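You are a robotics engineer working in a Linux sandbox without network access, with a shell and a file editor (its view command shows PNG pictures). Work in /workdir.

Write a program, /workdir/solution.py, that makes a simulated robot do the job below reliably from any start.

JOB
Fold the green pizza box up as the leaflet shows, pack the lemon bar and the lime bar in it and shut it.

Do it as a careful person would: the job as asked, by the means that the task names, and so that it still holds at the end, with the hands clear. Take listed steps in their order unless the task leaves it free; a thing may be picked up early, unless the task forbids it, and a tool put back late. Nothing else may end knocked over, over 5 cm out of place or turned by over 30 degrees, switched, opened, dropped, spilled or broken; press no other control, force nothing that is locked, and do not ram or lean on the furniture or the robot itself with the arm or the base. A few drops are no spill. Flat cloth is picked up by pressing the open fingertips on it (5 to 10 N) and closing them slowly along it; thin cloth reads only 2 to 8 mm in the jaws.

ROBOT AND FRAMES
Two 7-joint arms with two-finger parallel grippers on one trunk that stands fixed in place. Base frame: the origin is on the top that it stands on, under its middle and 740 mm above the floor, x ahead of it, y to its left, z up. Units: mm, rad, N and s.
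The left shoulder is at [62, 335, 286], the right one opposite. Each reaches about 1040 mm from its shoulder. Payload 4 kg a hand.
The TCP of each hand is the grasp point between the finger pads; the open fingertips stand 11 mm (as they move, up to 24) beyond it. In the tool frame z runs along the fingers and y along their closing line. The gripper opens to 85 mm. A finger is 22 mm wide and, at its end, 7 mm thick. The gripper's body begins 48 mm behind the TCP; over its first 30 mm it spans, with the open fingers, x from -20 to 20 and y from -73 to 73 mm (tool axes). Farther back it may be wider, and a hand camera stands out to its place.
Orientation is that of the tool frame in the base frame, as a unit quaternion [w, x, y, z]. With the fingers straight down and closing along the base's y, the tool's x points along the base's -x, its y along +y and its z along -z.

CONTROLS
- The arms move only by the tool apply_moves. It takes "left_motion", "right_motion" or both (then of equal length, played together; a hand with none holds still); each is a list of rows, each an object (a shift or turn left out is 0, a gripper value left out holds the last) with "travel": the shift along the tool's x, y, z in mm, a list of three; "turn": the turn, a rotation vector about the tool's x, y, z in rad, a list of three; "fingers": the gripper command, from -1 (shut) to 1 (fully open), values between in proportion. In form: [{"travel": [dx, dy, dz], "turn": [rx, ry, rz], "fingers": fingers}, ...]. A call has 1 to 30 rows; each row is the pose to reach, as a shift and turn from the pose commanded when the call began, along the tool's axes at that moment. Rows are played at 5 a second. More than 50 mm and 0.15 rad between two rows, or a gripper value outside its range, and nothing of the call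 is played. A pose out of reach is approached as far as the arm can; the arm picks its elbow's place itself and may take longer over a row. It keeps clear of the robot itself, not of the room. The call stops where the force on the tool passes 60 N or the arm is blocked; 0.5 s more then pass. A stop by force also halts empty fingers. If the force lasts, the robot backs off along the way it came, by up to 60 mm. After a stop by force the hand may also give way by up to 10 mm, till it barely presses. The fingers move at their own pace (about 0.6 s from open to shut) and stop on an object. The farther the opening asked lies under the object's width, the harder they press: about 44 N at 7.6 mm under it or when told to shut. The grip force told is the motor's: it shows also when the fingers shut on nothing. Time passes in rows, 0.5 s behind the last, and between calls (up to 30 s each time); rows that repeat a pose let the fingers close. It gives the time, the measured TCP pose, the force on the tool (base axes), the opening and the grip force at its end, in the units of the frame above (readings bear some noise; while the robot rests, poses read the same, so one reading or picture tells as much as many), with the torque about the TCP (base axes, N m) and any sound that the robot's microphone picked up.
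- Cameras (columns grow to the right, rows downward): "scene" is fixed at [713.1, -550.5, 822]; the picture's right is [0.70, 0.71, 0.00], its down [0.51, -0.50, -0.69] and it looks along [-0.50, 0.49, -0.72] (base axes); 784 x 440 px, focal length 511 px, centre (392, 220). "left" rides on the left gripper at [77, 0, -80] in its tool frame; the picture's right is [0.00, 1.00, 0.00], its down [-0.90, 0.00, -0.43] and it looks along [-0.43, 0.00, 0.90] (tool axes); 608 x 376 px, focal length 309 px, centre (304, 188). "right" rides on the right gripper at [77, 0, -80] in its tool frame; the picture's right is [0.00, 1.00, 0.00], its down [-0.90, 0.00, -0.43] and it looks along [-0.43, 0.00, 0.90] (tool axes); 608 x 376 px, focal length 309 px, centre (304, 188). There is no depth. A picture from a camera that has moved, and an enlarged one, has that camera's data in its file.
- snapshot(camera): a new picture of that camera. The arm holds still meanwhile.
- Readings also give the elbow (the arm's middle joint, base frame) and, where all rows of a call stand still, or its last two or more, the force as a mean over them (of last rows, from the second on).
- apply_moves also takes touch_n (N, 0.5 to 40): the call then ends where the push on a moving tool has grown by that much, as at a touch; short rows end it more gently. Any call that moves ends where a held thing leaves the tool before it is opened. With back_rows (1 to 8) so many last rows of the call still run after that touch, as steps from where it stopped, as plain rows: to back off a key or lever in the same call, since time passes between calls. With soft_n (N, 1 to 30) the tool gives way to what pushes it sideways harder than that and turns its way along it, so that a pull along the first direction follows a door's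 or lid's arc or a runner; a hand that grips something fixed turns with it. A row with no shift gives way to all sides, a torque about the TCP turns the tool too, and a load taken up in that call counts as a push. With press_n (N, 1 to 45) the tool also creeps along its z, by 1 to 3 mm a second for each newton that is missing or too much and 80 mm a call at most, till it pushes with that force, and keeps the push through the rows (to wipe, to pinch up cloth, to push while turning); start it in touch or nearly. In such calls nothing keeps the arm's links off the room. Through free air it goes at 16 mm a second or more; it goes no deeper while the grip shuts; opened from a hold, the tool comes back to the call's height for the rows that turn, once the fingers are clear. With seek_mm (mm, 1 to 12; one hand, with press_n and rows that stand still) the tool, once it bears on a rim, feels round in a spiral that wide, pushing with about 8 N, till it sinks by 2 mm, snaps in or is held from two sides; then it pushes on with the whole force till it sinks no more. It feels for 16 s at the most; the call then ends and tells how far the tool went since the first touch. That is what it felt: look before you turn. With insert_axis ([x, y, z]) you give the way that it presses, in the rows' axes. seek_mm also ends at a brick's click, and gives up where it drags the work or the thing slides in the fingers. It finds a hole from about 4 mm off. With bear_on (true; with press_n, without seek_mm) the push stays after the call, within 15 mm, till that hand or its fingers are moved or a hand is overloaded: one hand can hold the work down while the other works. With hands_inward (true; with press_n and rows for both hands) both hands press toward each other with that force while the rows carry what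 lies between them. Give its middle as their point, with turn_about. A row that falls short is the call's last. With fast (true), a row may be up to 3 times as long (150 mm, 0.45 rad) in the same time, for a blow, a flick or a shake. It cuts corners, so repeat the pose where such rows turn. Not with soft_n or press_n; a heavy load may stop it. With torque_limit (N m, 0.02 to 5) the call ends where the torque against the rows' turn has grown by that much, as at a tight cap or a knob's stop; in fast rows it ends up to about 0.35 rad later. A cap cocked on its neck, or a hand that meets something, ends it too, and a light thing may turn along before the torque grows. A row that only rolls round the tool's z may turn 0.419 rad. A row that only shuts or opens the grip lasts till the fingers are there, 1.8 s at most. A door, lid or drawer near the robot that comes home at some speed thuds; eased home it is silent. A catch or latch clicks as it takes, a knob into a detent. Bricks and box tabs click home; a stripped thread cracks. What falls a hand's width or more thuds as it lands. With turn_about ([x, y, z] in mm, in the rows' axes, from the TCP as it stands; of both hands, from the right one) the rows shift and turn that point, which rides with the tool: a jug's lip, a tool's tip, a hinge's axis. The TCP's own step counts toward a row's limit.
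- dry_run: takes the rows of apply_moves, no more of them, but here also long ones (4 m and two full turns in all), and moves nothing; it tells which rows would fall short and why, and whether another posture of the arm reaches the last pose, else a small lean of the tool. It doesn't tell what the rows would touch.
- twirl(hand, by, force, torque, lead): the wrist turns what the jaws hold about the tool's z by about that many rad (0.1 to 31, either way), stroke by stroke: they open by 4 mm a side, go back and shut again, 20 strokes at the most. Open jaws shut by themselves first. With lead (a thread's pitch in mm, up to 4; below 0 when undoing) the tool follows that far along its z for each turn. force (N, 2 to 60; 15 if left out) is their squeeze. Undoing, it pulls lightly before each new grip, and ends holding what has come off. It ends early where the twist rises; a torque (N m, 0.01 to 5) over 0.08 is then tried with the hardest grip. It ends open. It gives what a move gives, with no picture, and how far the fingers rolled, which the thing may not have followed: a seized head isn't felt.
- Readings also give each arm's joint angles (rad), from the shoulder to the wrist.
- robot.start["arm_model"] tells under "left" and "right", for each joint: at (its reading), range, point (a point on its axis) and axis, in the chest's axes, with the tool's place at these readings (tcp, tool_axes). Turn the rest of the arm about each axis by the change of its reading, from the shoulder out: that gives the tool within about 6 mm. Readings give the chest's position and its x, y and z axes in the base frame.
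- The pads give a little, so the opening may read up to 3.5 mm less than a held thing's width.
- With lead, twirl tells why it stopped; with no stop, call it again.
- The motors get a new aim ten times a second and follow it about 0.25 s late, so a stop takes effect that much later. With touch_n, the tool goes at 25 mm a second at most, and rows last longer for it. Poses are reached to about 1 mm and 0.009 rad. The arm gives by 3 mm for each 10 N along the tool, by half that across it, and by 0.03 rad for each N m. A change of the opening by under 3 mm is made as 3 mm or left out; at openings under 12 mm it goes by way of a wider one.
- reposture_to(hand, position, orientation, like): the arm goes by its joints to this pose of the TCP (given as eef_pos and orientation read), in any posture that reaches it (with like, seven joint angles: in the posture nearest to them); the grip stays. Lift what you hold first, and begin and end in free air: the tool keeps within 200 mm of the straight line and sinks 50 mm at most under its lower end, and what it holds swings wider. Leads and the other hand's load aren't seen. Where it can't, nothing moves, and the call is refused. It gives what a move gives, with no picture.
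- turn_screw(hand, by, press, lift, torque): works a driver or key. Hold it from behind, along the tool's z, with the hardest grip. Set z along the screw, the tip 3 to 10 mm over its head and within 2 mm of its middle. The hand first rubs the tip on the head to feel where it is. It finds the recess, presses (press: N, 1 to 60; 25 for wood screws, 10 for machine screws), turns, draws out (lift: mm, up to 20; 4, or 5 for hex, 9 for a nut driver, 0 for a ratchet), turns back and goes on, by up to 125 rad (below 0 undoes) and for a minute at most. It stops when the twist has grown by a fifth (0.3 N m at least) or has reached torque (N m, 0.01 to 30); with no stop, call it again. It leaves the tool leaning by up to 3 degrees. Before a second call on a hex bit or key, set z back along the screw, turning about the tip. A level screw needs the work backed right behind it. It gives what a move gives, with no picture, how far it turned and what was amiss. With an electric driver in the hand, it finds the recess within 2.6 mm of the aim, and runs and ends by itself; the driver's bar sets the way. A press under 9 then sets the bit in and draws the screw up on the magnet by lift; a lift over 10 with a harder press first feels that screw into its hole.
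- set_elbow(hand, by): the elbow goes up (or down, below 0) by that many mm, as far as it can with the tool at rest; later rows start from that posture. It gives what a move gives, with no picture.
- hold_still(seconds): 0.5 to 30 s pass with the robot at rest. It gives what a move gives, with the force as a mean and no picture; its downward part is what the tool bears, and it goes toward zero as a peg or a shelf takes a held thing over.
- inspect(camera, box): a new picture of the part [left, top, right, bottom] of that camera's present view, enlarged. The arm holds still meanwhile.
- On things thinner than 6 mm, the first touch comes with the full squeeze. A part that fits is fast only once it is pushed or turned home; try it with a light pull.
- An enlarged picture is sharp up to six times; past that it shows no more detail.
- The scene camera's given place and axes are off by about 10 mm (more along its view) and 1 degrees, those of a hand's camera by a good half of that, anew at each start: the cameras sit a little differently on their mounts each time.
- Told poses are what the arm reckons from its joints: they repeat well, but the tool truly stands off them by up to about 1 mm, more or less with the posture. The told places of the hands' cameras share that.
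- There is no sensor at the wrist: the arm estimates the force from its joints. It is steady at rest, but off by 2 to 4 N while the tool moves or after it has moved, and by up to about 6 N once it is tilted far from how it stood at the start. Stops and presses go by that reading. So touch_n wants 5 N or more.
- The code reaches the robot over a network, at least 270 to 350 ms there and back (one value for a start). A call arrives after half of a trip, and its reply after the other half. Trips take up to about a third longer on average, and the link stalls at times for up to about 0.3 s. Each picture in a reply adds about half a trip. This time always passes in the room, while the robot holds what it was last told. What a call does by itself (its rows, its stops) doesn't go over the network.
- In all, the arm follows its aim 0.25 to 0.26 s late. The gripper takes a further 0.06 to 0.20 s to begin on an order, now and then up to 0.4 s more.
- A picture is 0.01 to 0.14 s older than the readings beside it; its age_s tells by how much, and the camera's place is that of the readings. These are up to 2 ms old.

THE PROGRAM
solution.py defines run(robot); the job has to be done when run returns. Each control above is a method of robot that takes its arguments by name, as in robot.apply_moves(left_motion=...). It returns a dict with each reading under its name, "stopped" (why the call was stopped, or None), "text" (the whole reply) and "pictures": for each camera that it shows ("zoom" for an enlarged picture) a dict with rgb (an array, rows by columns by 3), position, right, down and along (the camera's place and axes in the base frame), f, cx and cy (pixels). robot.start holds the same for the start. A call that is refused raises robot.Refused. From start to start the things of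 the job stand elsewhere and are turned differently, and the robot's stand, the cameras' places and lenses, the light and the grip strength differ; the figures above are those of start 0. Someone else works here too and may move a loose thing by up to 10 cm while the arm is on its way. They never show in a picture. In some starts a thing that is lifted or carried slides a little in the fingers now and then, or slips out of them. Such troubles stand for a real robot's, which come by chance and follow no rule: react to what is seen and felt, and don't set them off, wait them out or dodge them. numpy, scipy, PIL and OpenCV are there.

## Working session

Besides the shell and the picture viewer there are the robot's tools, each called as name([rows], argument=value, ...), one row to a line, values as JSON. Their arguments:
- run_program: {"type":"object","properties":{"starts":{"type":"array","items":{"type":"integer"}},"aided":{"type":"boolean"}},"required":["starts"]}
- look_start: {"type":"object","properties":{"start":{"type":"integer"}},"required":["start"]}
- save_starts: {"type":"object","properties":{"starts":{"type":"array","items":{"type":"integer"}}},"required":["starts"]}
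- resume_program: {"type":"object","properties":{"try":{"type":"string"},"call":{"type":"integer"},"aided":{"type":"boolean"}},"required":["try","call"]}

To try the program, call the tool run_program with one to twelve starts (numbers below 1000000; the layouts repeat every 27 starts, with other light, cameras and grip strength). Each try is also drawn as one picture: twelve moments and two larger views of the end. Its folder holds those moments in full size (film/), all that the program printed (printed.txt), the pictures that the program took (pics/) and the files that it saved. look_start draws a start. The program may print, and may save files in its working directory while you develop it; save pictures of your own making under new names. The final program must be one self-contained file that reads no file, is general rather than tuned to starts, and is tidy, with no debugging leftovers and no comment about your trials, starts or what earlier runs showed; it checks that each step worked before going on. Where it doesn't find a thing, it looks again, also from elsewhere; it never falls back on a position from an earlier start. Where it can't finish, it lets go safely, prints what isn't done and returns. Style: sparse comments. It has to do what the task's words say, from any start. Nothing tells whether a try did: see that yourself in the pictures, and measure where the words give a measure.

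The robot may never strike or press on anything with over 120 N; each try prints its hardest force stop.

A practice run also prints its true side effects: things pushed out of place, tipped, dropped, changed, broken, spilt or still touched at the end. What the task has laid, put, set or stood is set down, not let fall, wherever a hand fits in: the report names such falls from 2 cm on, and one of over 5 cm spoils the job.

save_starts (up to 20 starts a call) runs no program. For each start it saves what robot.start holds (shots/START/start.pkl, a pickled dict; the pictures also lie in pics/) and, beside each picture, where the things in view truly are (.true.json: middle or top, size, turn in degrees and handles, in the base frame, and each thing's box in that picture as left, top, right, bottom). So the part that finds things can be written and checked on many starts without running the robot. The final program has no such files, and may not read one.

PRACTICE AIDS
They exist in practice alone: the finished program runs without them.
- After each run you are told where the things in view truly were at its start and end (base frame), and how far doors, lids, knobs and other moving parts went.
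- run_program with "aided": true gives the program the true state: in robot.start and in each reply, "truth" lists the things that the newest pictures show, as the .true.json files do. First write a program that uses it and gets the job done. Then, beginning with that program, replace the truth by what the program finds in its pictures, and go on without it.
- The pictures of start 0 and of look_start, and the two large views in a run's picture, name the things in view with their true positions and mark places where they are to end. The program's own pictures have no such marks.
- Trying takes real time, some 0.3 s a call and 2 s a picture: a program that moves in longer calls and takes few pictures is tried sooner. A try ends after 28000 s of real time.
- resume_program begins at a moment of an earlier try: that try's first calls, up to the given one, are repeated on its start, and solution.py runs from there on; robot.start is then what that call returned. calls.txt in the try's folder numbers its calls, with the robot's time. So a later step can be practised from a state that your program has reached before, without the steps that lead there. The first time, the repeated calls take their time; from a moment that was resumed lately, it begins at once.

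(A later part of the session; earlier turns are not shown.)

```bash
cd /workdir && cat src/d_jobs.py | head -c 29500
```

```text
# ---------------------------------------------------------------- the steps of the job, in the box frame

HOVER = 144.0
SIDES, WINGS = ([(kind, sx) for sx in (-1, 1)] for kind in ("side", "wing"))
EARS = [("ear", sx, sy) for sx in (-1, 1) for sy in (-1, 1)]
SIDES_UP = {**dict.fromkeys(SIDES, 92), **dict.fromkeys(EARS, -35)}
EARS_IN = {**dict.fromkeys(SIDES, 89), **dict.fromkeys(EARS, 90)}
TRAY = {**EARS_IN, "front": 90, "rim": 81, "inner": 98}
LID_READY = {**TRAY, **dict.fromkeys(WINGS, 61), "flap": 100}
OPEN_BOX = {**LID_READY, "back": 40}
SHUT_BOX = {**LID_READY, **dict.fromkeys(WINGS, 88), "back": 90, "lid": 90}
HINGES = {name: (-60 if name in EARS else 0, 125) for name in PANELS if name != "floor"}


class Way(NamedTuple):
    """A manner in which one hand can play its part: key poses from hovering on, and what the step makes its rows from."""
    poses: list
    at: object
    cost: float
    line: float = 0.0
    footing: tuple = ()


def over(pose):
    return pose.raised(max(HOVER - pose.p[2], 50))


def toward(heading, length):
    return length * np.array([cos(heading), sin(heading)])


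def stances(leans):
    """Tool orientations that lean about one of their own axes only, so that the pads bear on a face or an edge."""
    for heading in range(0, 360, 45):
        yield tool(heading), 0.0
        for lean, way in itertools.product(leans, range(0, 360, 90)):
            yield tool(heading, toward(heading + way, lean)), (lean / 20) ** 2


def holders(places, angles, leans=(10, 18)):
    """Ways to press the card onto the table at one of the places (x, y, cost, line)."""
    walls = cKDTree(box_points(angles, 6))
    for (x, y, cost, line), (R, strain) in itertools.product(places, stances(leans)):
        q = tip_at(x, y, CARD, R)
        centres, radii = balls_of([q])
        if (walls.query(centres[0, 4:])[0] - radii[4:]).min() > 3:
            yield Way([over(q), q], q, cost + 0.6 * strain, line, (x, y, 0))


class Step:
    """parts: the ways for each hand; shapes: the box as it passes; result: the angles that it should leave;
    relapses: those that it may leave instead; watch: the hinges to look at afterwards, with the ranges to search."""
    result, relapses, watch, seen_from_afar = {}, (), {}, False

    def done(self, angles):
        return True

    def falls_back(self, angles):
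        """Whether the stage before has to be done again when this step has failed."""
        return False


class Fold(Step):
    """Lifts a panel by its edge and bends it well past upright, since the crease springs back."""

    def __init__(self, panel, hinge, length, before, bend, least, lines, holds):
        self.name, self.panel, self.hinge, self.length, self.bend, self.least = "folding up a " + (panel if panel == "flap" else panel[0]), panel, hinge, length, bend, least
        self.ears = [ear for ear in EARS if panel == ("side", ear[1])]
        self.shapes = [{**before, panel: a, **dict.fromkeys(self.ears, b)} for a, b in ((20, 0), (55, 0), (90, -40))]
        self.result = {panel: least + 6, **dict.fromkeys(self.ears, -35)}
        self.watch = {panel: (0, 112), **dict.fromkeys(self.ears, (-60, 5))}
        places = [(*place([u, v, 0], hinge)[:2], abs(v) / 120, v) for u, v in holds]
        self.parts = [list(self.workers(lines)), list(holders(places, {**before, **dict.fromkeys(SIDES, 92)}))]

    def workers(self, lines):
        for v, heading, lean in itertools.product(lines, (0, 180), (0, -10, 10, -19, 19)):
            def at(u, z, v=v, heading=heading, lean=lean):
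                R = tool(heading, (np.clip((z - 10 - u) / 3, 0, 10) * (z > 10), lean))
                return Pose([u, v, z + 6.5 * abs(sin(lean))] - R @ [-11 * cos(heading), 0, tip_reach(0)], R).placed(self.hinge)
            poses = [over(at(self.length + 5, 0)), at(self.length + 5, 0), at(-24, 3), at(*self.arc(80)), at(*self.arc(self.bend))]
            yield Way(poses, at, abs(v) / 150 + (lean / 18) ** 2, v)

    def arc(self, a):
        r = self.length - 9
        return r * cos(a) + 1.5 * sin(a), max(4, 1.5 + r * sin(a) - 1.5 * cos(a))

    def perform(self, angles, attempt, hand, holder):
        at, length, now = hand.at, self.length, angles.get(self.panel, 0)
        holder.hold(38)
        if now < 45:
            table = hand.feel_table(lambda z: at(-24, z)) - 0.4 * attempt
            hand.go(15, at(-24, 8), at(length + 5, 8), at(length + 5, table))
            depth = hand.push(lambda d: at(length - d, table), 12)
            r = length - depth
            hand.go(12, *[at(r * cos(a), r * sin(a) + table) for a in (10, 20, 30)], at(length + 5, 22), at(length + 5, table))
            stroke, bend = [at(r, table), at(r - 1, 6), at(r - 4, 12), at(r - 9, 19)], self.bend
        else:
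            hand.go(30, at(length + 5, 27))
            stroke, bend = [], self.bend + (6 if now > 0.8 * self.least else 0)
        hand.go(8, *stroke, *[at(*self.arc(a)) for a in np.linspace(42, bend, 11)])
        hand.arms.wait(5)
        hand.go(20, *[at(*self.arc(a)) for a in np.arange(bend - 25, 60, -25)], at(length - 5, 0.8 * length))

    def done(self, angles):
        return angles.get(self.panel, 0) >= self.least


class Ear(Step):
    """Sweeps an ear inward with the closed fingers, then sets its side upright again."""

    def __init__(self, panel):
        self.name, self.panel, (_, self.sx, self.sy) = "turning an ear in", panel, panel
        self.shapes, self.result, self.watch = [SIDES_UP, EARS_IN], {panel: 90, ("side", self.sx): 89}, {panel: (-60, 125)}
        places = [(-42 * self.sx, 0, 0, 0), (0, -45 * self.sy, 0, 0), (0, 200 if self.sy < 0 else -125, 0.2, 0)]
        self.parts = [list(self.workers()), list(holders(places, EARS_IN, (12,)))]

    def workers(self):
        mirror = np.array([self.sx, self.sy])
        for R, strain in stances((12,)):
            tip, root = (np.array([[x, y, z] for x in (-11, 11) for y in (-half, half)]) @ R[:2].T * mirror for half, z in ((6.5, 0), (14, -34)))
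            overhang = [(tip @ toward(a, 1)).min() - (root @ toward(a, 1)).min() for a in (15, 30, 45, 60)]

            def touch(point, normal, z, R=R, tip=tip, root=root):
                pads = np.r_[tip, tip + 0.85 * root.mean(0)]
                return tip_at(*mirror * (point + normal * (CARD / 2 - (pads @ normal).min())), z, R)

            def at(a, touch=touch):
                return touch([81, 78] + toward(a + 90, np.interp(a, [-40, 0], [36, 46])), toward(a, 1), np.interp(a, [-10, 60], [15, 25]))

            def push(u, z, touch=touch):
                return touch([SIDE_X + u, 45], toward(0, 1), z)
            poses = [over(at(-62)), at(-62), at(45), at(156), push(18, 63)]
            yield Way(poses, (at, push), strain + np.mean(np.maximum(overhang, 0)) / 3)

    def perform(self, angles, attempt, hand, holder):
        (at, push), now = hand.at, angles.get(self.panel, 0)
        holder.hold(32)
        start, bend = min(now - 27, 45), 155 + (7 if now > 70 else 0)
        hand.go(30, over(at(start)), at(start))
        hand.go(12, *[at(a) for a in np.linspace(start, bend, 14)])
        hand.arms.wait(3)
        hand.go(18, *[at(a) for a in (135, 115, 95, 75, 55)])
        hand.go(25, at(55).raised(45), push(18, 63), push(18, 33))
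        hand.go(10, push(-1, 33), push(-1, 33), push(-1, 33), push(18, 33))

    def done(self, angles):
        return angles.get(self.panel, 0) >= 84


class LiftFront(Step):
    """Takes the whole front flap off the table by friction on its side edge."""
    name, result, watch = "lifting the front wall", {"front": 20}, {"front": (0, 60)}
    shapes = [{**EARS_IN, "front": a} for a in (12, 50)]

    def __init__(self):
        ways = []
        for sx, heading, lean in itertools.product((-1, 1), (0, 180), (0, -8, 8, -14, 14)):
            def at(d, a, z=0.0, sx=sx, R=tool(heading, (0, lean)), edge=-11 * cos(heading)):
                return tip_at(71.6 + d, -END_Y - 92 * cos(a), z + 92 * sin(a), R, edge).mirrored(sx)
            ways.append(Way([over(at(8, 0)), at(8, 0), at(-18, 0), at(-6, 50)], at, (lean / 16) ** 2, 0, (50 * sx, -170, 0)))
        self.parts = [ways, list(holders([(0, -10, 0, 0), (0, 30, 0.3, 0)], EARS_IN))]

    def perform(self, angles, attempt, hand, holder):
        at = hand.at
        holder.hold(38)
        table = hand.feel_table(lambda z: at(-18, 0, z)) - 0.4 * attempt
        depth = 5 + 1.5 * attempt
        hand.go(12, at(-18, 0, 7), at(5, 0, 7), at(5, 0, table))
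        hand.go(6, at(1 - depth, 0, table))
        hand.go(11, *[at(-depth, a) for a in (10, 20, 35, 50)])
        hand.arms.wait(1.5)
        hand.go(20, at(8, 50))

    def done(self, angles):
        return angles.get("front", 0) >= 13


class Roll(Step):
    """Stands the front wall up, wipes its rim over and draws the inner wall down against the ears."""
    name, watch = "rolling the front wall over", {"front": (0, 0)}
    relapses = [dict(zip(("front", "rim", "inner"), curl)) for curl in ((54, 45, 63), (43, 45, 63), (32, 45, 63), (52, 35, 10), (50, 2, 2))]
    result, shapes = {"front": 90, "rim": 75, "inner": 104}, [{**EARS_IN, "front": a} for a in (20, 55)]
    DRAW = (-54, 54), (-44, 49), (-37, 44), (-31, 39), (-26, 34), (-22, 30), (-18, 27), (-16, 23), (-16, 17)

    def __init__(self):
        ways = []
        for x, heading, lean in itertools.product((-20, 20), (270, 90), (0, -8, 8)):
            def at(u, z, x=x, R=tool(heading, (lean, 0)), edge=11 * sin(heading)):
                return tip_at(x, -END_Y - u, z, R, edge)
            ways.append(Way([over(at(115, 0)), at(115, 15), at(0, 80), at(-60, 45), at(-19, 28)], at, (lean / 10) ** 2))
        self.parts = [ways, list(holders([(x, y, 0, 0) for x in (-30, 30) for y in (58, 170)], EARS_IN))]

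    def perform(self, angles, attempt, hand, holder):
        at = hand.at
        holder.hold(35)
        if angles.get("inner", 0) > 40:
            self.uncurl(hand)
        hand.go(30, at(115, 15))
        hand.go(10, *[at(108 * cos(a), 80 * sin(a)) for a in (18, 35, 45, 55, 65, 75, 85)], at(1.5, 80))
        hand.go(6, *[at(-1.5 * cos(a) - 28 * sin(a), 52.5 + 28 * cos(a) - 1.5 * sin(a)) for a in range(15, 76, 15)], at(-56, 64))
        hand.go(4, *[at(u, z) for u, z in self.DRAW])
        hand.arms.wait(3)
        hand.go(10, at(-42, 19), at(-60, 45))

    @staticmethod
    def uncurl(hand):
        """Strokes a wall that has sprung back flat again."""
        at = hand.at
        hand.go(30, over(at(-50, 0)), at(-50, 55))
        hand.go(8, at(2, 55), at(20, 35), at(45, 20), at(70, 7), at(80, 3))
        hand.arms.wait(4)
        hand.go(15, at(95, 30), at(115, 30))

    def done(self, angles):
        return angles["front"] > 80

    def falls_back(self, angles):
        return angles["front"] < 12


class Lock(Step):
    """Presses on the rim till both tabs have clicked into their slots."""
    name, result, shapes = "locking the front wall", {name: TRAY[name] for name in Roll.result}, [TRAY]
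    relapses = Roll.relapses[:3]

    def __init__(self):
        presses = [(lambda x, z, R=R: tip_at(x, 5 - END_Y, z, R), strain) for R, strain in stances((10,)) if abs(R[1, 2]) < 0.01]
        self.parts = [[Way([over(at(0, 50)), at(-40, 50), at(40, 50)], at, strain) for at, strain in presses]]
        self.clicks = self.rounds = 0

    def perform(self, angles, attempt, hand):
        for x in (0, -40, 40):
            hand.go(30, hand.at(x, 64))
            for z in range(52, 36, -3):
                self.clicks = hand.arms.heard.count("click")
                if self.clicks > 1 or hand.force()[2] > 30:
                    break
                hand.go(4, hand.at(x, z))
            hand.go(12, hand.at(x, 64))
            if self.clicks > 1:
                break
        self.rounds += 1

    def done(self, angles):
        return self.clicks > 1 or self.clicks > 0 and self.rounds > 1

    def falls_back(self, angles):
        return self.rounds > 0


@functools.cache
def pinches(wall):
    """Ways to hold a standing wall between the pads."""
    hinge = (0, 3.5 - END_Y, -90) if wall == "front" else (SIDE_X * wall[1], 0, 90 - 90 * wall[1])
    ways = []
    for v, heading, lean in itertools.product((-42, 0, 42), (90, 270), (0, -10, 10, -20, 20)):
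        q = Pose(np.array([0, v, 43.0]), tool(heading, (0, lean)), 30).placed(hinge)
        ways.append(Way([over(q), q], q, abs(v) / 200 + (lean / 22) ** 2))
    return ways


class RaiseBack(Step):
    """One hand tips the tray so that the other gets behind the lid's end and swings lid and back wall up."""
    name, result, watch = "raising the back wall", {"back": 40}, {"back": (0, 70)}
    seen_from_afar = True
    shapes = [{**LID_READY, "back": a} for a in (8, 30, 60, 90)]

    def __init__(self):
        ways = []
        for x, heading, lean in itertools.product((-20, 20), (90, 270), (0, -8, 8, -16, 16)):
            def at(u, z, x=x, R=tool(heading, (lean, 12)), edge=-11 * sin(heading)):
                return Pose(np.array([x, END_Y + u, z]) - R @ [edge, 0, tip_reach(0) - 14], R)
            ways.append(Way([over(at(225, 43)), at(225, 43), at(*self.arc(50)), at(*self.arc(95))], at, (lean / 20) ** 2))
        self.parts = [ways, pinches("front")]

    @staticmethod
    def arc(a):
        return 202 * cos(a) + 1.5 * sin(a), 1.5 + 202 * sin(a)

    def perform(self, angles, attempt, hand, holder):
        at, grip, foot = hand.at, holder.at.opened(2), np.array([0, -83, 0])
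        tipped = lambda a: Pose(foot + turn([a, 0, 0]) @ (grip.p - foot), turn([a, 0, 0]) @ grip.R, 2)
        holder.pinch()
        hand.go(30, at(225, 43))
        holder.go(5, *map(tipped, (3, 6, 9)))
        hand.go(6, at(198.5 - 1.5 * attempt, 43))
        holder.go(5, *map(tipped, (6, 3, 0)))
        hand.go(20, *[at(*self.arc(a)) for a in (18, 25, 35, 45, 55, 65, 75, 85, 95)])
        hand.arms.wait(5)
        hand.go(20, *[at(*self.arc(a)) for a in range(80, 29, -10)], at(215, 100))

    def done(self, angles):
        return angles.get("back", 0) > 25


def bar_grip(lean):
    """A way to hold a bar by its long sides, in its own frame."""
    q = tip_at(0, 0, 5, tool(0, (lean, 0)), w=46).opened(66)
    return Way([over(q), q], q, (lean / 22) ** 2)


def grip_strain(things, pose, spots):
    centres, radii = balls_of([pose])
    gap = things.query(place_all(centres[0], spots), distance_upper_bound=80)[0] - radii
    return strain(gap[:, 4:].min(1), 10) + strain(gap[:, :4].min(1) + 6, 6)


BAR_GRIPS = [bar_grip(lean) for lean in (0, -10, 10, -20, 20)]


class Pack(Step):
    """Sets a bar down in the tray; ways has each grip twice, half a turn apart."""
    name, shapes = "packing the bars", [OPEN_BOX]

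    def __init__(self, y):
        self.slot, box = np.array([0, y, 0.0]), cKDTree(box_points(OPEN_BOX, 8))

        def placed(way, turned):
            poses = [q.opened(54).raised(CARD).placed((0, y, turned)) for q in way.poses]
            return way._replace(poses=poses, cost=way.cost + grip_strain(box, poses[1], np.zeros((1, 3)))[0] / 2)
        self.ways = [[placed(way, turned) for turned in (0, 180)] for way in BAR_GRIPS]
        self.parts = [sum(self.ways, [])]

    def spot(self, box):
        return np.r_[place(self.slot, box)[:2], box[2]]

    def holds(self, box, bar):
        corners = unplace(place(bar_points(200), bar), box) - self.slot
        return (abs(corners[:, :2]) < [SIDE_X, BAR[1] / 2 + 16]).all()


def lid_point(back, lid, along, inward):
    """y and z of a point given along the lid from its hinge and inward from its plane."""
    return np.array([END_Y, CARD / 2]) + toward(back, WALL) + toward(back + lid, along) + toward(back + lid + 90, inward)


class LowerLid(Step):
    """Both hands squeeze the wings inward and carry the lid by them till they stick between the sides."""
    name, watch = "bringing the lid down", {"back": (30, 100), "lid": (0, 92)}
    result, seen_from_afar = {"back": 88, "lid": 60, **dict.fromkeys(WINGS, 88)}, True
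    shapes = [{**LID_READY, "back": a, "lid": b} for a, b in ((40, 0), (70, 0), (90, 40))]
    COURSE = ((50, 0, 0), (60, 0, 0), (70, 0, 0), (80, 5, 0), (88, 10, 0), (90, 20, 0), (90, 28, 5), (90, 36, 10), (90, 44, 12),
              (90, 52, 12), (90, 60, 12), (90, 68, 12), (90, 76, 12))

    def __init__(self):
        self.parts = [list(self.squeezers(sx)) for sx in (-1, 1)]

    def squeezers(self, sx):
        for heading, out, lean in itertools.product((0, 180), (12, 4), (0, -10, 10)):
            def at(x, back, lid, ahead=0, R=tool(heading, (out, lean)), edge=-11 * cos(heading)):
                y, z = lid_point(back, lid, 122, 24)
                return Pose(np.array([x, y - ahead, z]) - R @ [edge, 0, tip_reach(0)], R).mirrored(sx)
            poses = [at(110, 40, 0).raised(55), at(110, 40, 0), at(66, 40, 0), at(66, 90, 20), at(66, 90, 76, 12), at(95, 90, 76, 12)]
            yield Way(poses, at, (lean / 12) ** 2 + (12 - out) / 12)

    def perform(self, angles, attempt, *hands):
        def both(step, *course):
            hands[0].together(hands[1], step, *([hand.at(*point) for point in course] for hand in hands))

        back, lid = angles["back"], angles.get("lid", 0)
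        both(30, (110, back, lid))
        both(8, (66, back, lid))
        both(11, *[(66, *point) for point in self.COURSE if point[0] + point[1] > back + lid + 4])
        hands[0].arms.wait(5)
        both(8, (95, *self.COURSE[-1]))

    def done(self, angles):
        return angles.get("back", 0) + angles.get("lid", 0) > 135


class PressLid(Step):
    """Presses the lid home with one finger."""
    name, watch, shapes = "shutting the lid", {"lid": (20, 95)}, [SHUT_BOX]
    result, seen_from_afar = {name: SHUT_BOX[name] for name in ("back", "lid", *WINGS)}, True

    def __init__(self):
        ways = []
        for R, strain in stances((12,)):
            def at(a, R=R):
                y, z = lid_point(90, a, 122, -CARD / 2)
                return tip_at(0, y, z + 8 * cos(a), R)
            ways.append(Way([at(40).raised(20), at(60), at(92)], at, strain))
        self.parts = [ways]

    def perform(self, angles, attempt, hand):
        hand.touch(18, 8, *map(hand.at, (50, 62, 70, 76, 82, 87, 90, 92)))
        hand.arms.wait(5)
        hand.go(6, hand.pose().raised(12))

    def done(self, angles):
        return angles.get("back", 0) + angles.get("lid", 0) > 174

    def falls_back(self, angles):
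        return angles.get("back", 0) + angles.get("lid", 0) < 135


SIDE_HOLDS = [(-121, -50), (-121, 0), (-121, 50), (-85, -62), (-85, 62)]


def stages():
    """The leaflet's order; the steps of one stage may come in any order."""
    return [
        [Fold(("side", sx), (SIDE_X * sx, 0, 90 - 90 * sx), WALL, {}, 165, 86, (-50, 0, 50), SIDE_HOLDS) for sx in (-1, 1)],
        [Ear(ear) for ear in EARS],
        [LiftFront()], [Roll()], [Lock()],
        [Fold(("wing", sx), (LID_X * sx, 215, 90 - 90 * sx), FLAP, TRAY, 110, 52, sx * np.array([-20, 8, 35]), [(-112, v) for v in (-45, 0, 45)]) for sx in (-1, 1)],
        [Fold("flap", (0, FLAP_Y, 90), FLAP, {**LID_READY, "flap": 0}, 175, 96, (-35, 0, 35), [(-110, v) for v in (-35, 0, 35)])],
        [RaiseBack()], [Pack(44)], [Pack(-19)], [LowerLid()], [PressLid()],
    ]
```

```bash
cd /workdir && cat src/e_plan.py src/f_pilot.py | head -c 29800
```

```text
# ---------------------------------------------------------------- planning: where the box has to lie, and which hand does what

def strain(margin, easy):
    return np.where(margin < 0, np.inf, 1.5 * np.clip(1 - margin / easy, 0, 1) ** 2)


def body(hand, p, R, w):
    """Balls of the hand and its arm, their radii, the slack of the joints and the roll of the last."""
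    shape = hand_balls(w)
    elbow, wrist, roll, slack = arm_shape(hand, p, R)
    arm, radii = arm_balls(hand, elbow, wrist)
    return np.concatenate([p[..., None, :] + shape[:, :3] @ R.swapaxes(-1, -2), arm], -2), np.r_[shape[:, 3], radii], slack, roll


def box_gap(room, shapes, spots):
    """Room round the box at each spot; below zero also where it would hang too far over the table's edge."""
    points = np.unique(np.round(np.vstack([box_points(shape, 30, filled=False) for shape in shapes])), axis=0)
    gap = room.support(spots) - 60
    for flat in (True, False):
        chosen, at = points[(points[:, 2] < 4) == flat], np.flatnonzero(gap > -20)
        if len(chosen):
            gap[at] = np.minimum(gap[at], room.gap(place_all(chosen, spots[at]), flat).min(1, initial=99) - 5)
    return gap


def way_cost(room, hand, way, spots):
    """Cost at each spot, and the balls of the arm and the hand's barrel there."""
    p, R = place_all(np.array([q.p for q in way.poses]), spots), yaw(spots[:, 2])[:, None] @ np.array([q.R for q in way.poses])
    elbow, wrist, roll, slack = arm_shape(hand, p, R)
    cost = way.cost + room.shunned[hand, id(way.at)] + strain(np.where(np.ptp(roll, axis=1) < 180, slack.min(1), -1), 35)
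    if way.footing:
        cost += strain(room.support(place_all(np.array(way.footing, float), spots)) - 12, 12)
    at = np.flatnonzero(cost < np.inf)
    balls, radii, _, _ = body(hand, p[at], R[at], max(q.w for q in way.poses))
    cost[at] += strain((room.gap(balls) - radii).min((1, 2)) - 4, 25)
    barrel = np.stack([p - 215 * R[..., 2], p - 120 * R[..., 2]], -2)
    return cost, np.concatenate([arm_balls(hand, elbow, wrist)[0], barrel], -2).astype(np.float32)


def in_step(a, b):
    k = np.arange(max(len(a.poses), len(b.poses)))
    return np.minimum(k, len(a.poses) - 1), np.minimum(k, len(b.poses) - 1)


def pairings(step):
    """(cost, index, index) of the ways in which the two hands keep clear of each other."""
    if not hasattr(step, "pairs"):
        balls = [[balls_of(way.poses) for way in part] for part in step.parts]
        step.pairs = []
        for (i, a), (j, b) in itertools.product(*map(enumerate, step.parts)):
            if abs(a.line - b.line) < 120:
                k, m = in_step(a, b)
                gap = ball_gap(balls[0][i][0][k], balls[0][i][1], balls[1][j][0][m], balls[1][j][1]).min()
                if gap > 2:
                    step.pairs.append((float(strain(gap, 16)) + ((a.line - b.line) / 80) ** 2, i, j))
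        step.pairs.sort(key=lambda pair: pair[0] + step.parts[0][pair[1]].cost + step.parts[1][pair[2]].cost)
    return step.pairs


def cast(room, step, spots):
    """The least cost of a step with the box at each spot, and the hands and ways that give it."""
    total, roles = strain(box_gap(room, step.shapes, spots), 15), [None] * len(spots)
    at = np.flatnonzero(total < np.inf)
    best, chosen, options = np.full(len(at), np.inf), np.zeros(len(at), int), []
    cost_of = functools.cache(lambda hand, part, i: way_cost(room, hand, step.parts[part][i], spots[at]))
    pairs = pairings(step) if len(step.parts) > 1 else [(0, i, None) for i in range(len(step.parts[0]))]
    for (cost, i, j), hand in itertools.product(pairs if len(at) else [], HANDS):
        own, arm = cost_of(hand, 0, i)
        option = {hand: step.parts[0][i]}
        if j is not None and (own + cost < best).any():
            option[OTHER[hand]] = step.parts[1][j]
            other, other_arm = cost_of(OTHER[hand], 1, j)
            own = own + other + cost
            near, (k, m), radii = np.flatnonzero(own < best), in_step(*option.values()), np.r_[[57] * 8, 45, 45]
            own[near] += strain(ball_gap(arm[near][:, k], radii, other_arm[near][:, m], radii).min(1), 55)
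        if len(option) == len(step.parts):
            chosen[own < best], best = len(options), np.minimum(own, best)
            options.append(option)
    total[at] += best
    for s, k in zip(at[best < np.inf], chosen[best < np.inf]):
        roles[s] = options[k]
    return total, roles


def bar_gap(points, spot):
    local = unplace(points, spot)
    return norm(np.maximum(abs(local) - BAR * [0.5, 0.5, 1], 0))


def shift_cost(a, b):
    d = a[..., None, :] - b
    return 3 + norm(d[..., :2]) / 120 + abs(wrap(d[..., 2])) / 30


class Plan:
    """The cost of every step at every station of a grid, and of all that is left from there on."""

    def __init__(self, room, spot, order):
        grid = np.mgrid[60:361:15, -330:331:22, -60:61:12].reshape(3, -1).T + np.array([0, 0, round(spot[2] / 180) * 180.0])
        grid = grid[box_gap(room, [SIDES_UP], grid) > 0]
        casts = {step: cast(room, step, grid) for stage in order for step in stage}
        useful = np.min([cost for cost, _ in casts.values()], 0) < np.inf
        self.room, self.order, self.stations, self.ruled_out = room, order, grid[useful], []
        self.own = {step: cost[useful] for step, (cost, _) in casts.items()}
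        self.roles = {step: list(itertools.compress(roles, useful)) for step, (_, roles) in casts.items()}

    def reckon(self, bars):
        """Bars that lie in a step's way add to its cost, for they have to be put aside."""
        self.known, self.cost = {}, {}
        for step, own in self.own.items():
            at = np.flatnonzero(own < np.inf)
            self.cost[step] = own.copy()
            self.cost[step][at] += self.hindrance(step, self.stations[at], bars)

    def hindrance(self, step, spots, bars):
        points = place_all(box_points(step.shapes[0], 40, filled=False), spots)
        failures = sum(6.0 * (norm(spots - spot) < 45) for failed, spot in self.ruled_out if failed is step)
        return failures + sum(0.6 * (bar_gap(points, bar).min(1) < 25) for bar in bars)

    def rule_out(self, step, spot):
        self.ruled_out.append((step, spot))
        raise Trouble(step.name + " is not possible here")

    def pending(self, left):
        return next(([step for step in stage if step in left] for stage in self.order if left.intersection(stage)), [])

    def ahead(self, left):
        """Cost of the steps that are left, for each station where the next of them may be done."""
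        if not left:
            return np.zeros(len(self.stations))
        if left not in self.known:
            self.known[left] = np.min([self.cost[step] + self.onward(left - {step}, self.stations) for step in self.pending(left)], 0)
        return self.known[left]

    def onward(self, left, spots):
        """The same with the box at any spot, from where it may be shifted first."""
        if not left:
            return np.zeros(len(spots))
        ahead = self.ahead(left)
        good = np.argsort(ahead)[:250]
        nearest = cKDTree(self.stations / [15, 22, 12]).query(spots / [15, 22, 12], distance_upper_bound=0.9)[1]
        return np.minimum(np.r_[ahead, np.inf][nearest], (shift_cost(spots, self.stations[good]) + ahead[good]).min(1, initial=np.inf))

    def choices(self, left, spot, bars, movable):
        """(cost, step, station or None for here, roles) for what to do next, the best first."""
        found = []
        for step in self.pending(left):
            cost, roles = cast(self.room, step, spot[None])
            cost = cost + self.hindrance(step, spot[None], bars) + np.minimum(self.onward(left - {step}, spot[None]), 1e3)
            found.append((cost[0], step, None, roles[0]))
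            if movable:
                cost = self.cost[step] + shift_cost(spot, self.stations) + np.minimum(self.onward(left - {step}, self.stations), 1e3)
                found += [(cost[k], step, self.stations[k], self.roles[step][k]) for k in np.argsort(cost)[:60]]
        return sorted((choice for choice in found if choice[0] < np.inf), key=first)


# ---------------------------------------------------------------- finding ways through the room

def polar(hand, pose):
    """Bearing and distance of the wrist from the shoulder, height, roll and lean: moves in these keep the joints in range."""
    _, wrist, roll, _ = arm_shape(hand, pose.p, pose.R)
    d = wrist - shoulder(hand)
    return np.r_[angle_of(d[0], d[1]), norm(d[:2]), pose.p[2], roll, stance(pose.R)[1]]


def polar_course(hand, corners):
    """Places and orientations of the rows that lead through polar corners."""
    course = []
    for a, b in zip(corners, corners[1:]):
        d, out = b - a, max(a[1], b[1]) + 120
        swing = np.radians(abs(d[0])) * out + abs(d[1]) + np.radians(norm(d[4:])) * WRIST
        n = int(np.ceil(max(np.hypot(swing, d[2]) / 44, (abs(d[0] + d[3]) + norm(d[4:])) / 7.6)))
        course += [a + d * k / n for k in range(1, n + 1)]
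    course = np.array(course or corners[-1:])
    R = tool(course[:, 0] + course[:, 3], course[:, 4:])
    return np.c_[shoulder(hand)[:2] + toward(course[:, 0], course[:, 1]).T + WRIST * R[:, :2, 2], course[:, 2]], R


def sweep(hand, a, b):
    return [Pose(p, R, b.w) for p, R in zip(*polar_course(hand, [polar(hand, a), polar(hand, b)]))]


def arrays(poses):
    return np.array([q.p for q in poses]), np.array([q.R for q in poses]), max(q.w for q in poses)


def bodies(hand, poses):
    return body(hand, *arrays(poses))


def perches(room, hand):
    """Poses well above the table from which a hand can look on or keep out of the way."""
    bearing, out, z, roll = np.mgrid[-108:109:12, 130:500:60, 240:331:90, -135:136:45].reshape(4, -1)
    p, R = np.c_[shoulder(hand)[:2] + toward(bearing, out).T, z], tool(bearing + roll)
    balls, radii, slack, _ = body(hand, p, R, 0)
    usable = (slack > 25) & ((room.gap(balls) - radii).min(1) > 30)
    return p[usable], R[usable], balls[usable], radii


class Flight:
    """A search for the legs that take the hands to their goals one at a time. A state gives each hand's polar place."""

    def __init__(self, pilot, goals, movers):
        self.pilot, self.movers, self.chance = pilot, movers, np.random.default_rng(1)
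        ends = pilot.arms.aim, {**pilot.arms.aim, **goals}
        self.w = {h: max(end[h].w for end in ends) for h in HANDS}
        self.start, self.end = ({h: tuple(polar(h, end[h])) for h in HANDS} for end in ends)
        self.funnels = {h: [(end[h].p, max(-20, self.gaps(h, *arrays([end[h]])[:2], state)[0] - 3))
                            for end, state in zip(ends, (self.start, self.end))] for h in HANDS}

    def body(self, hand, p, R):
        balls, radii, slack, _ = body(hand, p, R, self.w[hand])
        load = self.pilot.load.get(hand, np.zeros((0, 3)))
        return np.concatenate([balls, p[:, None] + load @ R.swapaxes(1, 2)], 1), np.r_[radii, np.zeros(len(load))], slack

    def gaps(self, hand, p, R, state):
        """Room round the arm at each pose; none where the joints can't take it."""
        balls, radii, slack = self.body(hand, p, R)
        other = self.body(OTHER[hand], *polar_course(OTHER[hand], np.array([state[OTHER[hand]]])))
        gap = np.minimum(self.pilot.room.gap(balls), self.pilot.things.query(balls, distance_upper_bound=110)[0]) - radii
        return np.where(slack > -4, np.minimum(gap.min(1), ball_gap(balls, radii, *other[:2]) - 6), -99)

    def leg(self, hand, state, goal, lifts):
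        best, loaded = (np.inf, None), hand in self.pilot.load
        for lift in (None, *lifts):
            corners = np.array([state[hand], state[hand], goal, goal])
            corners[1:3, 2] = corners[1:3, 2] if lift is None else corners[:, 2].max() + lift
            p, R = polar_course(hand, corners)
            cost = 0.08 * len(p) + 0.3 * cramped(hand, p, R).sum() + loaded * p[:, 2].max() / 80
            if cost < best[0]:
                gaps = self.gaps(hand, p, R, state)
                least = np.min([np.minimum(6, gap + norm(p - end) / 20) for end, gap in self.funnels[hand]], 0)
                cost += (np.clip(1 - gaps / (16 if loaded else 35), 0, 1) ** 2).sum() if (gaps > least).all() else np.inf
                best = min(best, (cost, (hand, p, R)), key=first)
        return best

    def legs(self, a, b, lifts=()):
        options = []
        for order in itertools.permutations(h for h in HANDS if a[h] != b[h]):
            state, total, legs = dict(a), 0, []
            for hand in order:
                cost, leg = self.leg(hand, state, b[hand], lifts) if total < np.inf else (total, None)
                state[hand], total, legs = b[hand], total + cost, legs + [leg]
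            options.append((total, legs))
        return min(options, key=first)

    def wander(self, state):
        hand = self.chance.choice(self.movers)
        corners = np.array([self.start[hand], self.end[hand], state[hand]])
        via = corners[self.chance.integers(3, size=6), range(6)] + self.chance.normal(0, [22, 110, 0, 25, 3, 3])
        via[2] = self.chance.choice([90, 120, 160, 200] if hand in self.pilot.load else [HOVER, HOVER, 240, 330, 400])
        return {**state, hand: tuple(via)}

    def search(self):
        """Tries the direct courses; if they are blocked or tight, grows chains of random states from both ends."""
        best, trees = self.legs(self.start, self.end, (0, 30, 60, 110, 180)), ([[self.start]], [[self.end]])
        for k in range(1500):
            if best[0] < 7 + k / 25:
                break
            grown, other = trees[k % 2], trees[1 - k % 2]
            chain = min((grown[i] for i in self.chance.integers(len(grown), size=2)), key=len)
            chain = chain + [self.wander(chain[-1])]
            if self.legs(*chain[-2:])[0] < np.inf:
                grown.append(chain)
                for far in (other[0], other[self.chance.integers(len(other))]):
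                    if self.legs(chain[-1], far[-1])[0] < np.inf:
                        states = (chain + far[::-1])[::-1 if k % 2 else 1]
                        costs, legs = zip(*map(self.legs, states, states[1:]))
                        best = min(best, (sum(costs), sum(legs, [])), key=first)
        if best[0] == np.inf:
            raise NoWay("there is no clear way for the hands")
        return best[1]


class Pilot:
    """Moves the hands between the things; load holds the points of a carried bar in the tool frame."""

    def __init__(self, arms, room):
        self.arms, self.room, self.things, self.load = arms, room, None, {}
        self.perches = {h: perches(room, h) for h in HANDS}

    def perch(self, hand, sight=None, busy=(), elsewhere=False):
        """A pose near the present one, or elsewhere, that sees the points of sight and is clear of the other hand's busy poses."""
        p, R, balls, radii = self.perches[hand]
        now = self.arms.aim[hand]
        roll = arm_shape(hand, p, R)[2] - arm_shape(hand, now.p, now.R)[2]
        cost = (norm(p - now.p) + 3 * abs(roll)) / 2500 + 0.8 * cramped(hand, p, R) + np.maximum(-SIDE[hand] * p[:, 1], 0) / 200
        cost += elsewhere * 1.5 * np.exp(-(norm(p - now.p) + 2 * abs(roll)) / 150)
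        if sight is None:
            cost += abs(SIDE[hand] * p[:, 1] - 520) / 300 + abs(p[:, 0] - 380) / 600 - p[:, 2] / 600
        else:
            seen = ((sight - p[:, None]) @ R - LENS) @ turn([0, -LENS_TILT, 0])
            up, across = seen[..., 0] / seen[..., 2], seen[..., 1] / seen[..., 2]
            cost += p[:, 2] / 900 - 2 * ((abs(across) < 0.92) & (up < 0.57) & (up > -0.15)).mean(1)
        other, best = bodies(OTHER[hand], busy)[:2] if busy else None, (np.inf, 0)
        for k in np.argsort(cost):
            if cost[k] > best[0]:
                break
            best = min(best, (cost[k] + (3 * strain(ball_gap(balls[k], radii, *other).min() - 10, 70) if busy else 0), k))
        if best[0] == np.inf:
            raise NoWay("one hand finds no place clear of the other")
        return Pose(p[best[1]], R[best[1]], now.w if hand in self.load else 0)

    def bring(self, goals, free=HANDS):
        """Takes the hands to their goals; free hands may be sent out of the way, or aside to be untwisted."""
        self.fly(goals, free)
        twisted = [h for h in goals if h in free and self.arms.twisted(h)]
        if twisted:
            self.fly({h: self.perch(h) for h in free}, free)
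            for h in twisted:
                self.arms.reposture(h, self.arms.aim[h])
            self.fly(goals, free)

    def fly(self, goals, free):
        widths = {h: q.w for h, q in {**self.arms.aim, **goals}.items()}
        legs = [(h, [Pose(*row, widths[h]) for row in zip(p, R)]) for h, p, R in Flight(self, goals, sorted({*goals, *free})).search()]
        while legs:
            batch = dict([legs.pop(0)])
            if legs and legs[0][0] not in batch and self.apart(dict([*batch.items(), legs[0]])):
                batch.update([legs.pop(0)])
            self.arms.must(batch, 48, carrying=bool(self.load))
        for hand in goals:
            self.arms.settle([hand])
            if hand not in self.load:
                self.arms.mend_elbow(hand)

    @staticmethod
    def apart(rows):
        left, right = (bodies(h, evened(rows)[h]) for h in HANDS)
        gaps = ball_gap(*left[:2], *right[:2])
        return gaps.min() > min(30, gaps[0] - 3, gaps[-1] - 3)


class Hand:
    """One hand in its part of a step; it takes and gives poses in the box's frame."""

    def __init__(self, arms, name, way, spot, confirm_box):
        self.arms, self.name, self.at, self.spot, self.confirm_box = arms, name, way.at, spot, confirm_box

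    def placed(self, poses):
        return [q.placed(self.spot) for q in poses]

    def go(self, step, *poses):
        self.arms.must({self.name: self.placed(poses)}, step)

    def together(self, other, step, poses, other_poses):
        self.arms.must({self.name: self.placed(poses), other.name: self.placed(other_poses)}, step)

    def touch(self, force, step, *poses):
        """Whether the hand met that force on its way."""
        return self.arms.play({self.name: between([self.arms.aim[self.name], *self.placed(poses)], step)}, touch_n=force) is not None

    def pose(self):
        p, R, w = self.arms.pose(self.name)
        return Pose(unplace(p, self.spot), yaw(-self.spot[2]) @ R, self.arms.aim[self.name].w)

    def force(self):
        return self.arms.force(self.name) @ yaw(self.spot[2])

    def ease_onto(self, pose, depth):
        rows = between([self.arms.aim[self.name], *self.placed([pose.raised(7)])], 28)
        self.arms.must({self.name: rows + between(self.placed([pose.raised(7), pose.raised(-depth)]), 6)}, 30)

    def hold(self, force):
        self.ease_onto(self.at, 6)
        self.arms.bear_on(self.name, force)
        self.confirm_box()

    def feel_table(self, at):
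        """The height to ask for so that the fingertip just clears the table, felt on the card."""
        self.ease_onto(at(CARD), 4.5)
        return self.pose().p[2] - at(CARD - 0.4).p[2] + 0.2

    def push(self, at, force):
        """How deep to aim for that force."""
        idle, outward, depth = self.force(), at(0).p - at(1).p, 6.0
        for _ in range(3):
            self.go(6, at(depth))
            lack = force - (self.force() - idle) @ outward
            depth += np.clip(lack / 1.5, 0, 6)
            if lack < 3:
                break
        return depth

    def pinch(self):
        self.go(25, self.at)
        self.arms.grip(self.name, 1)
```

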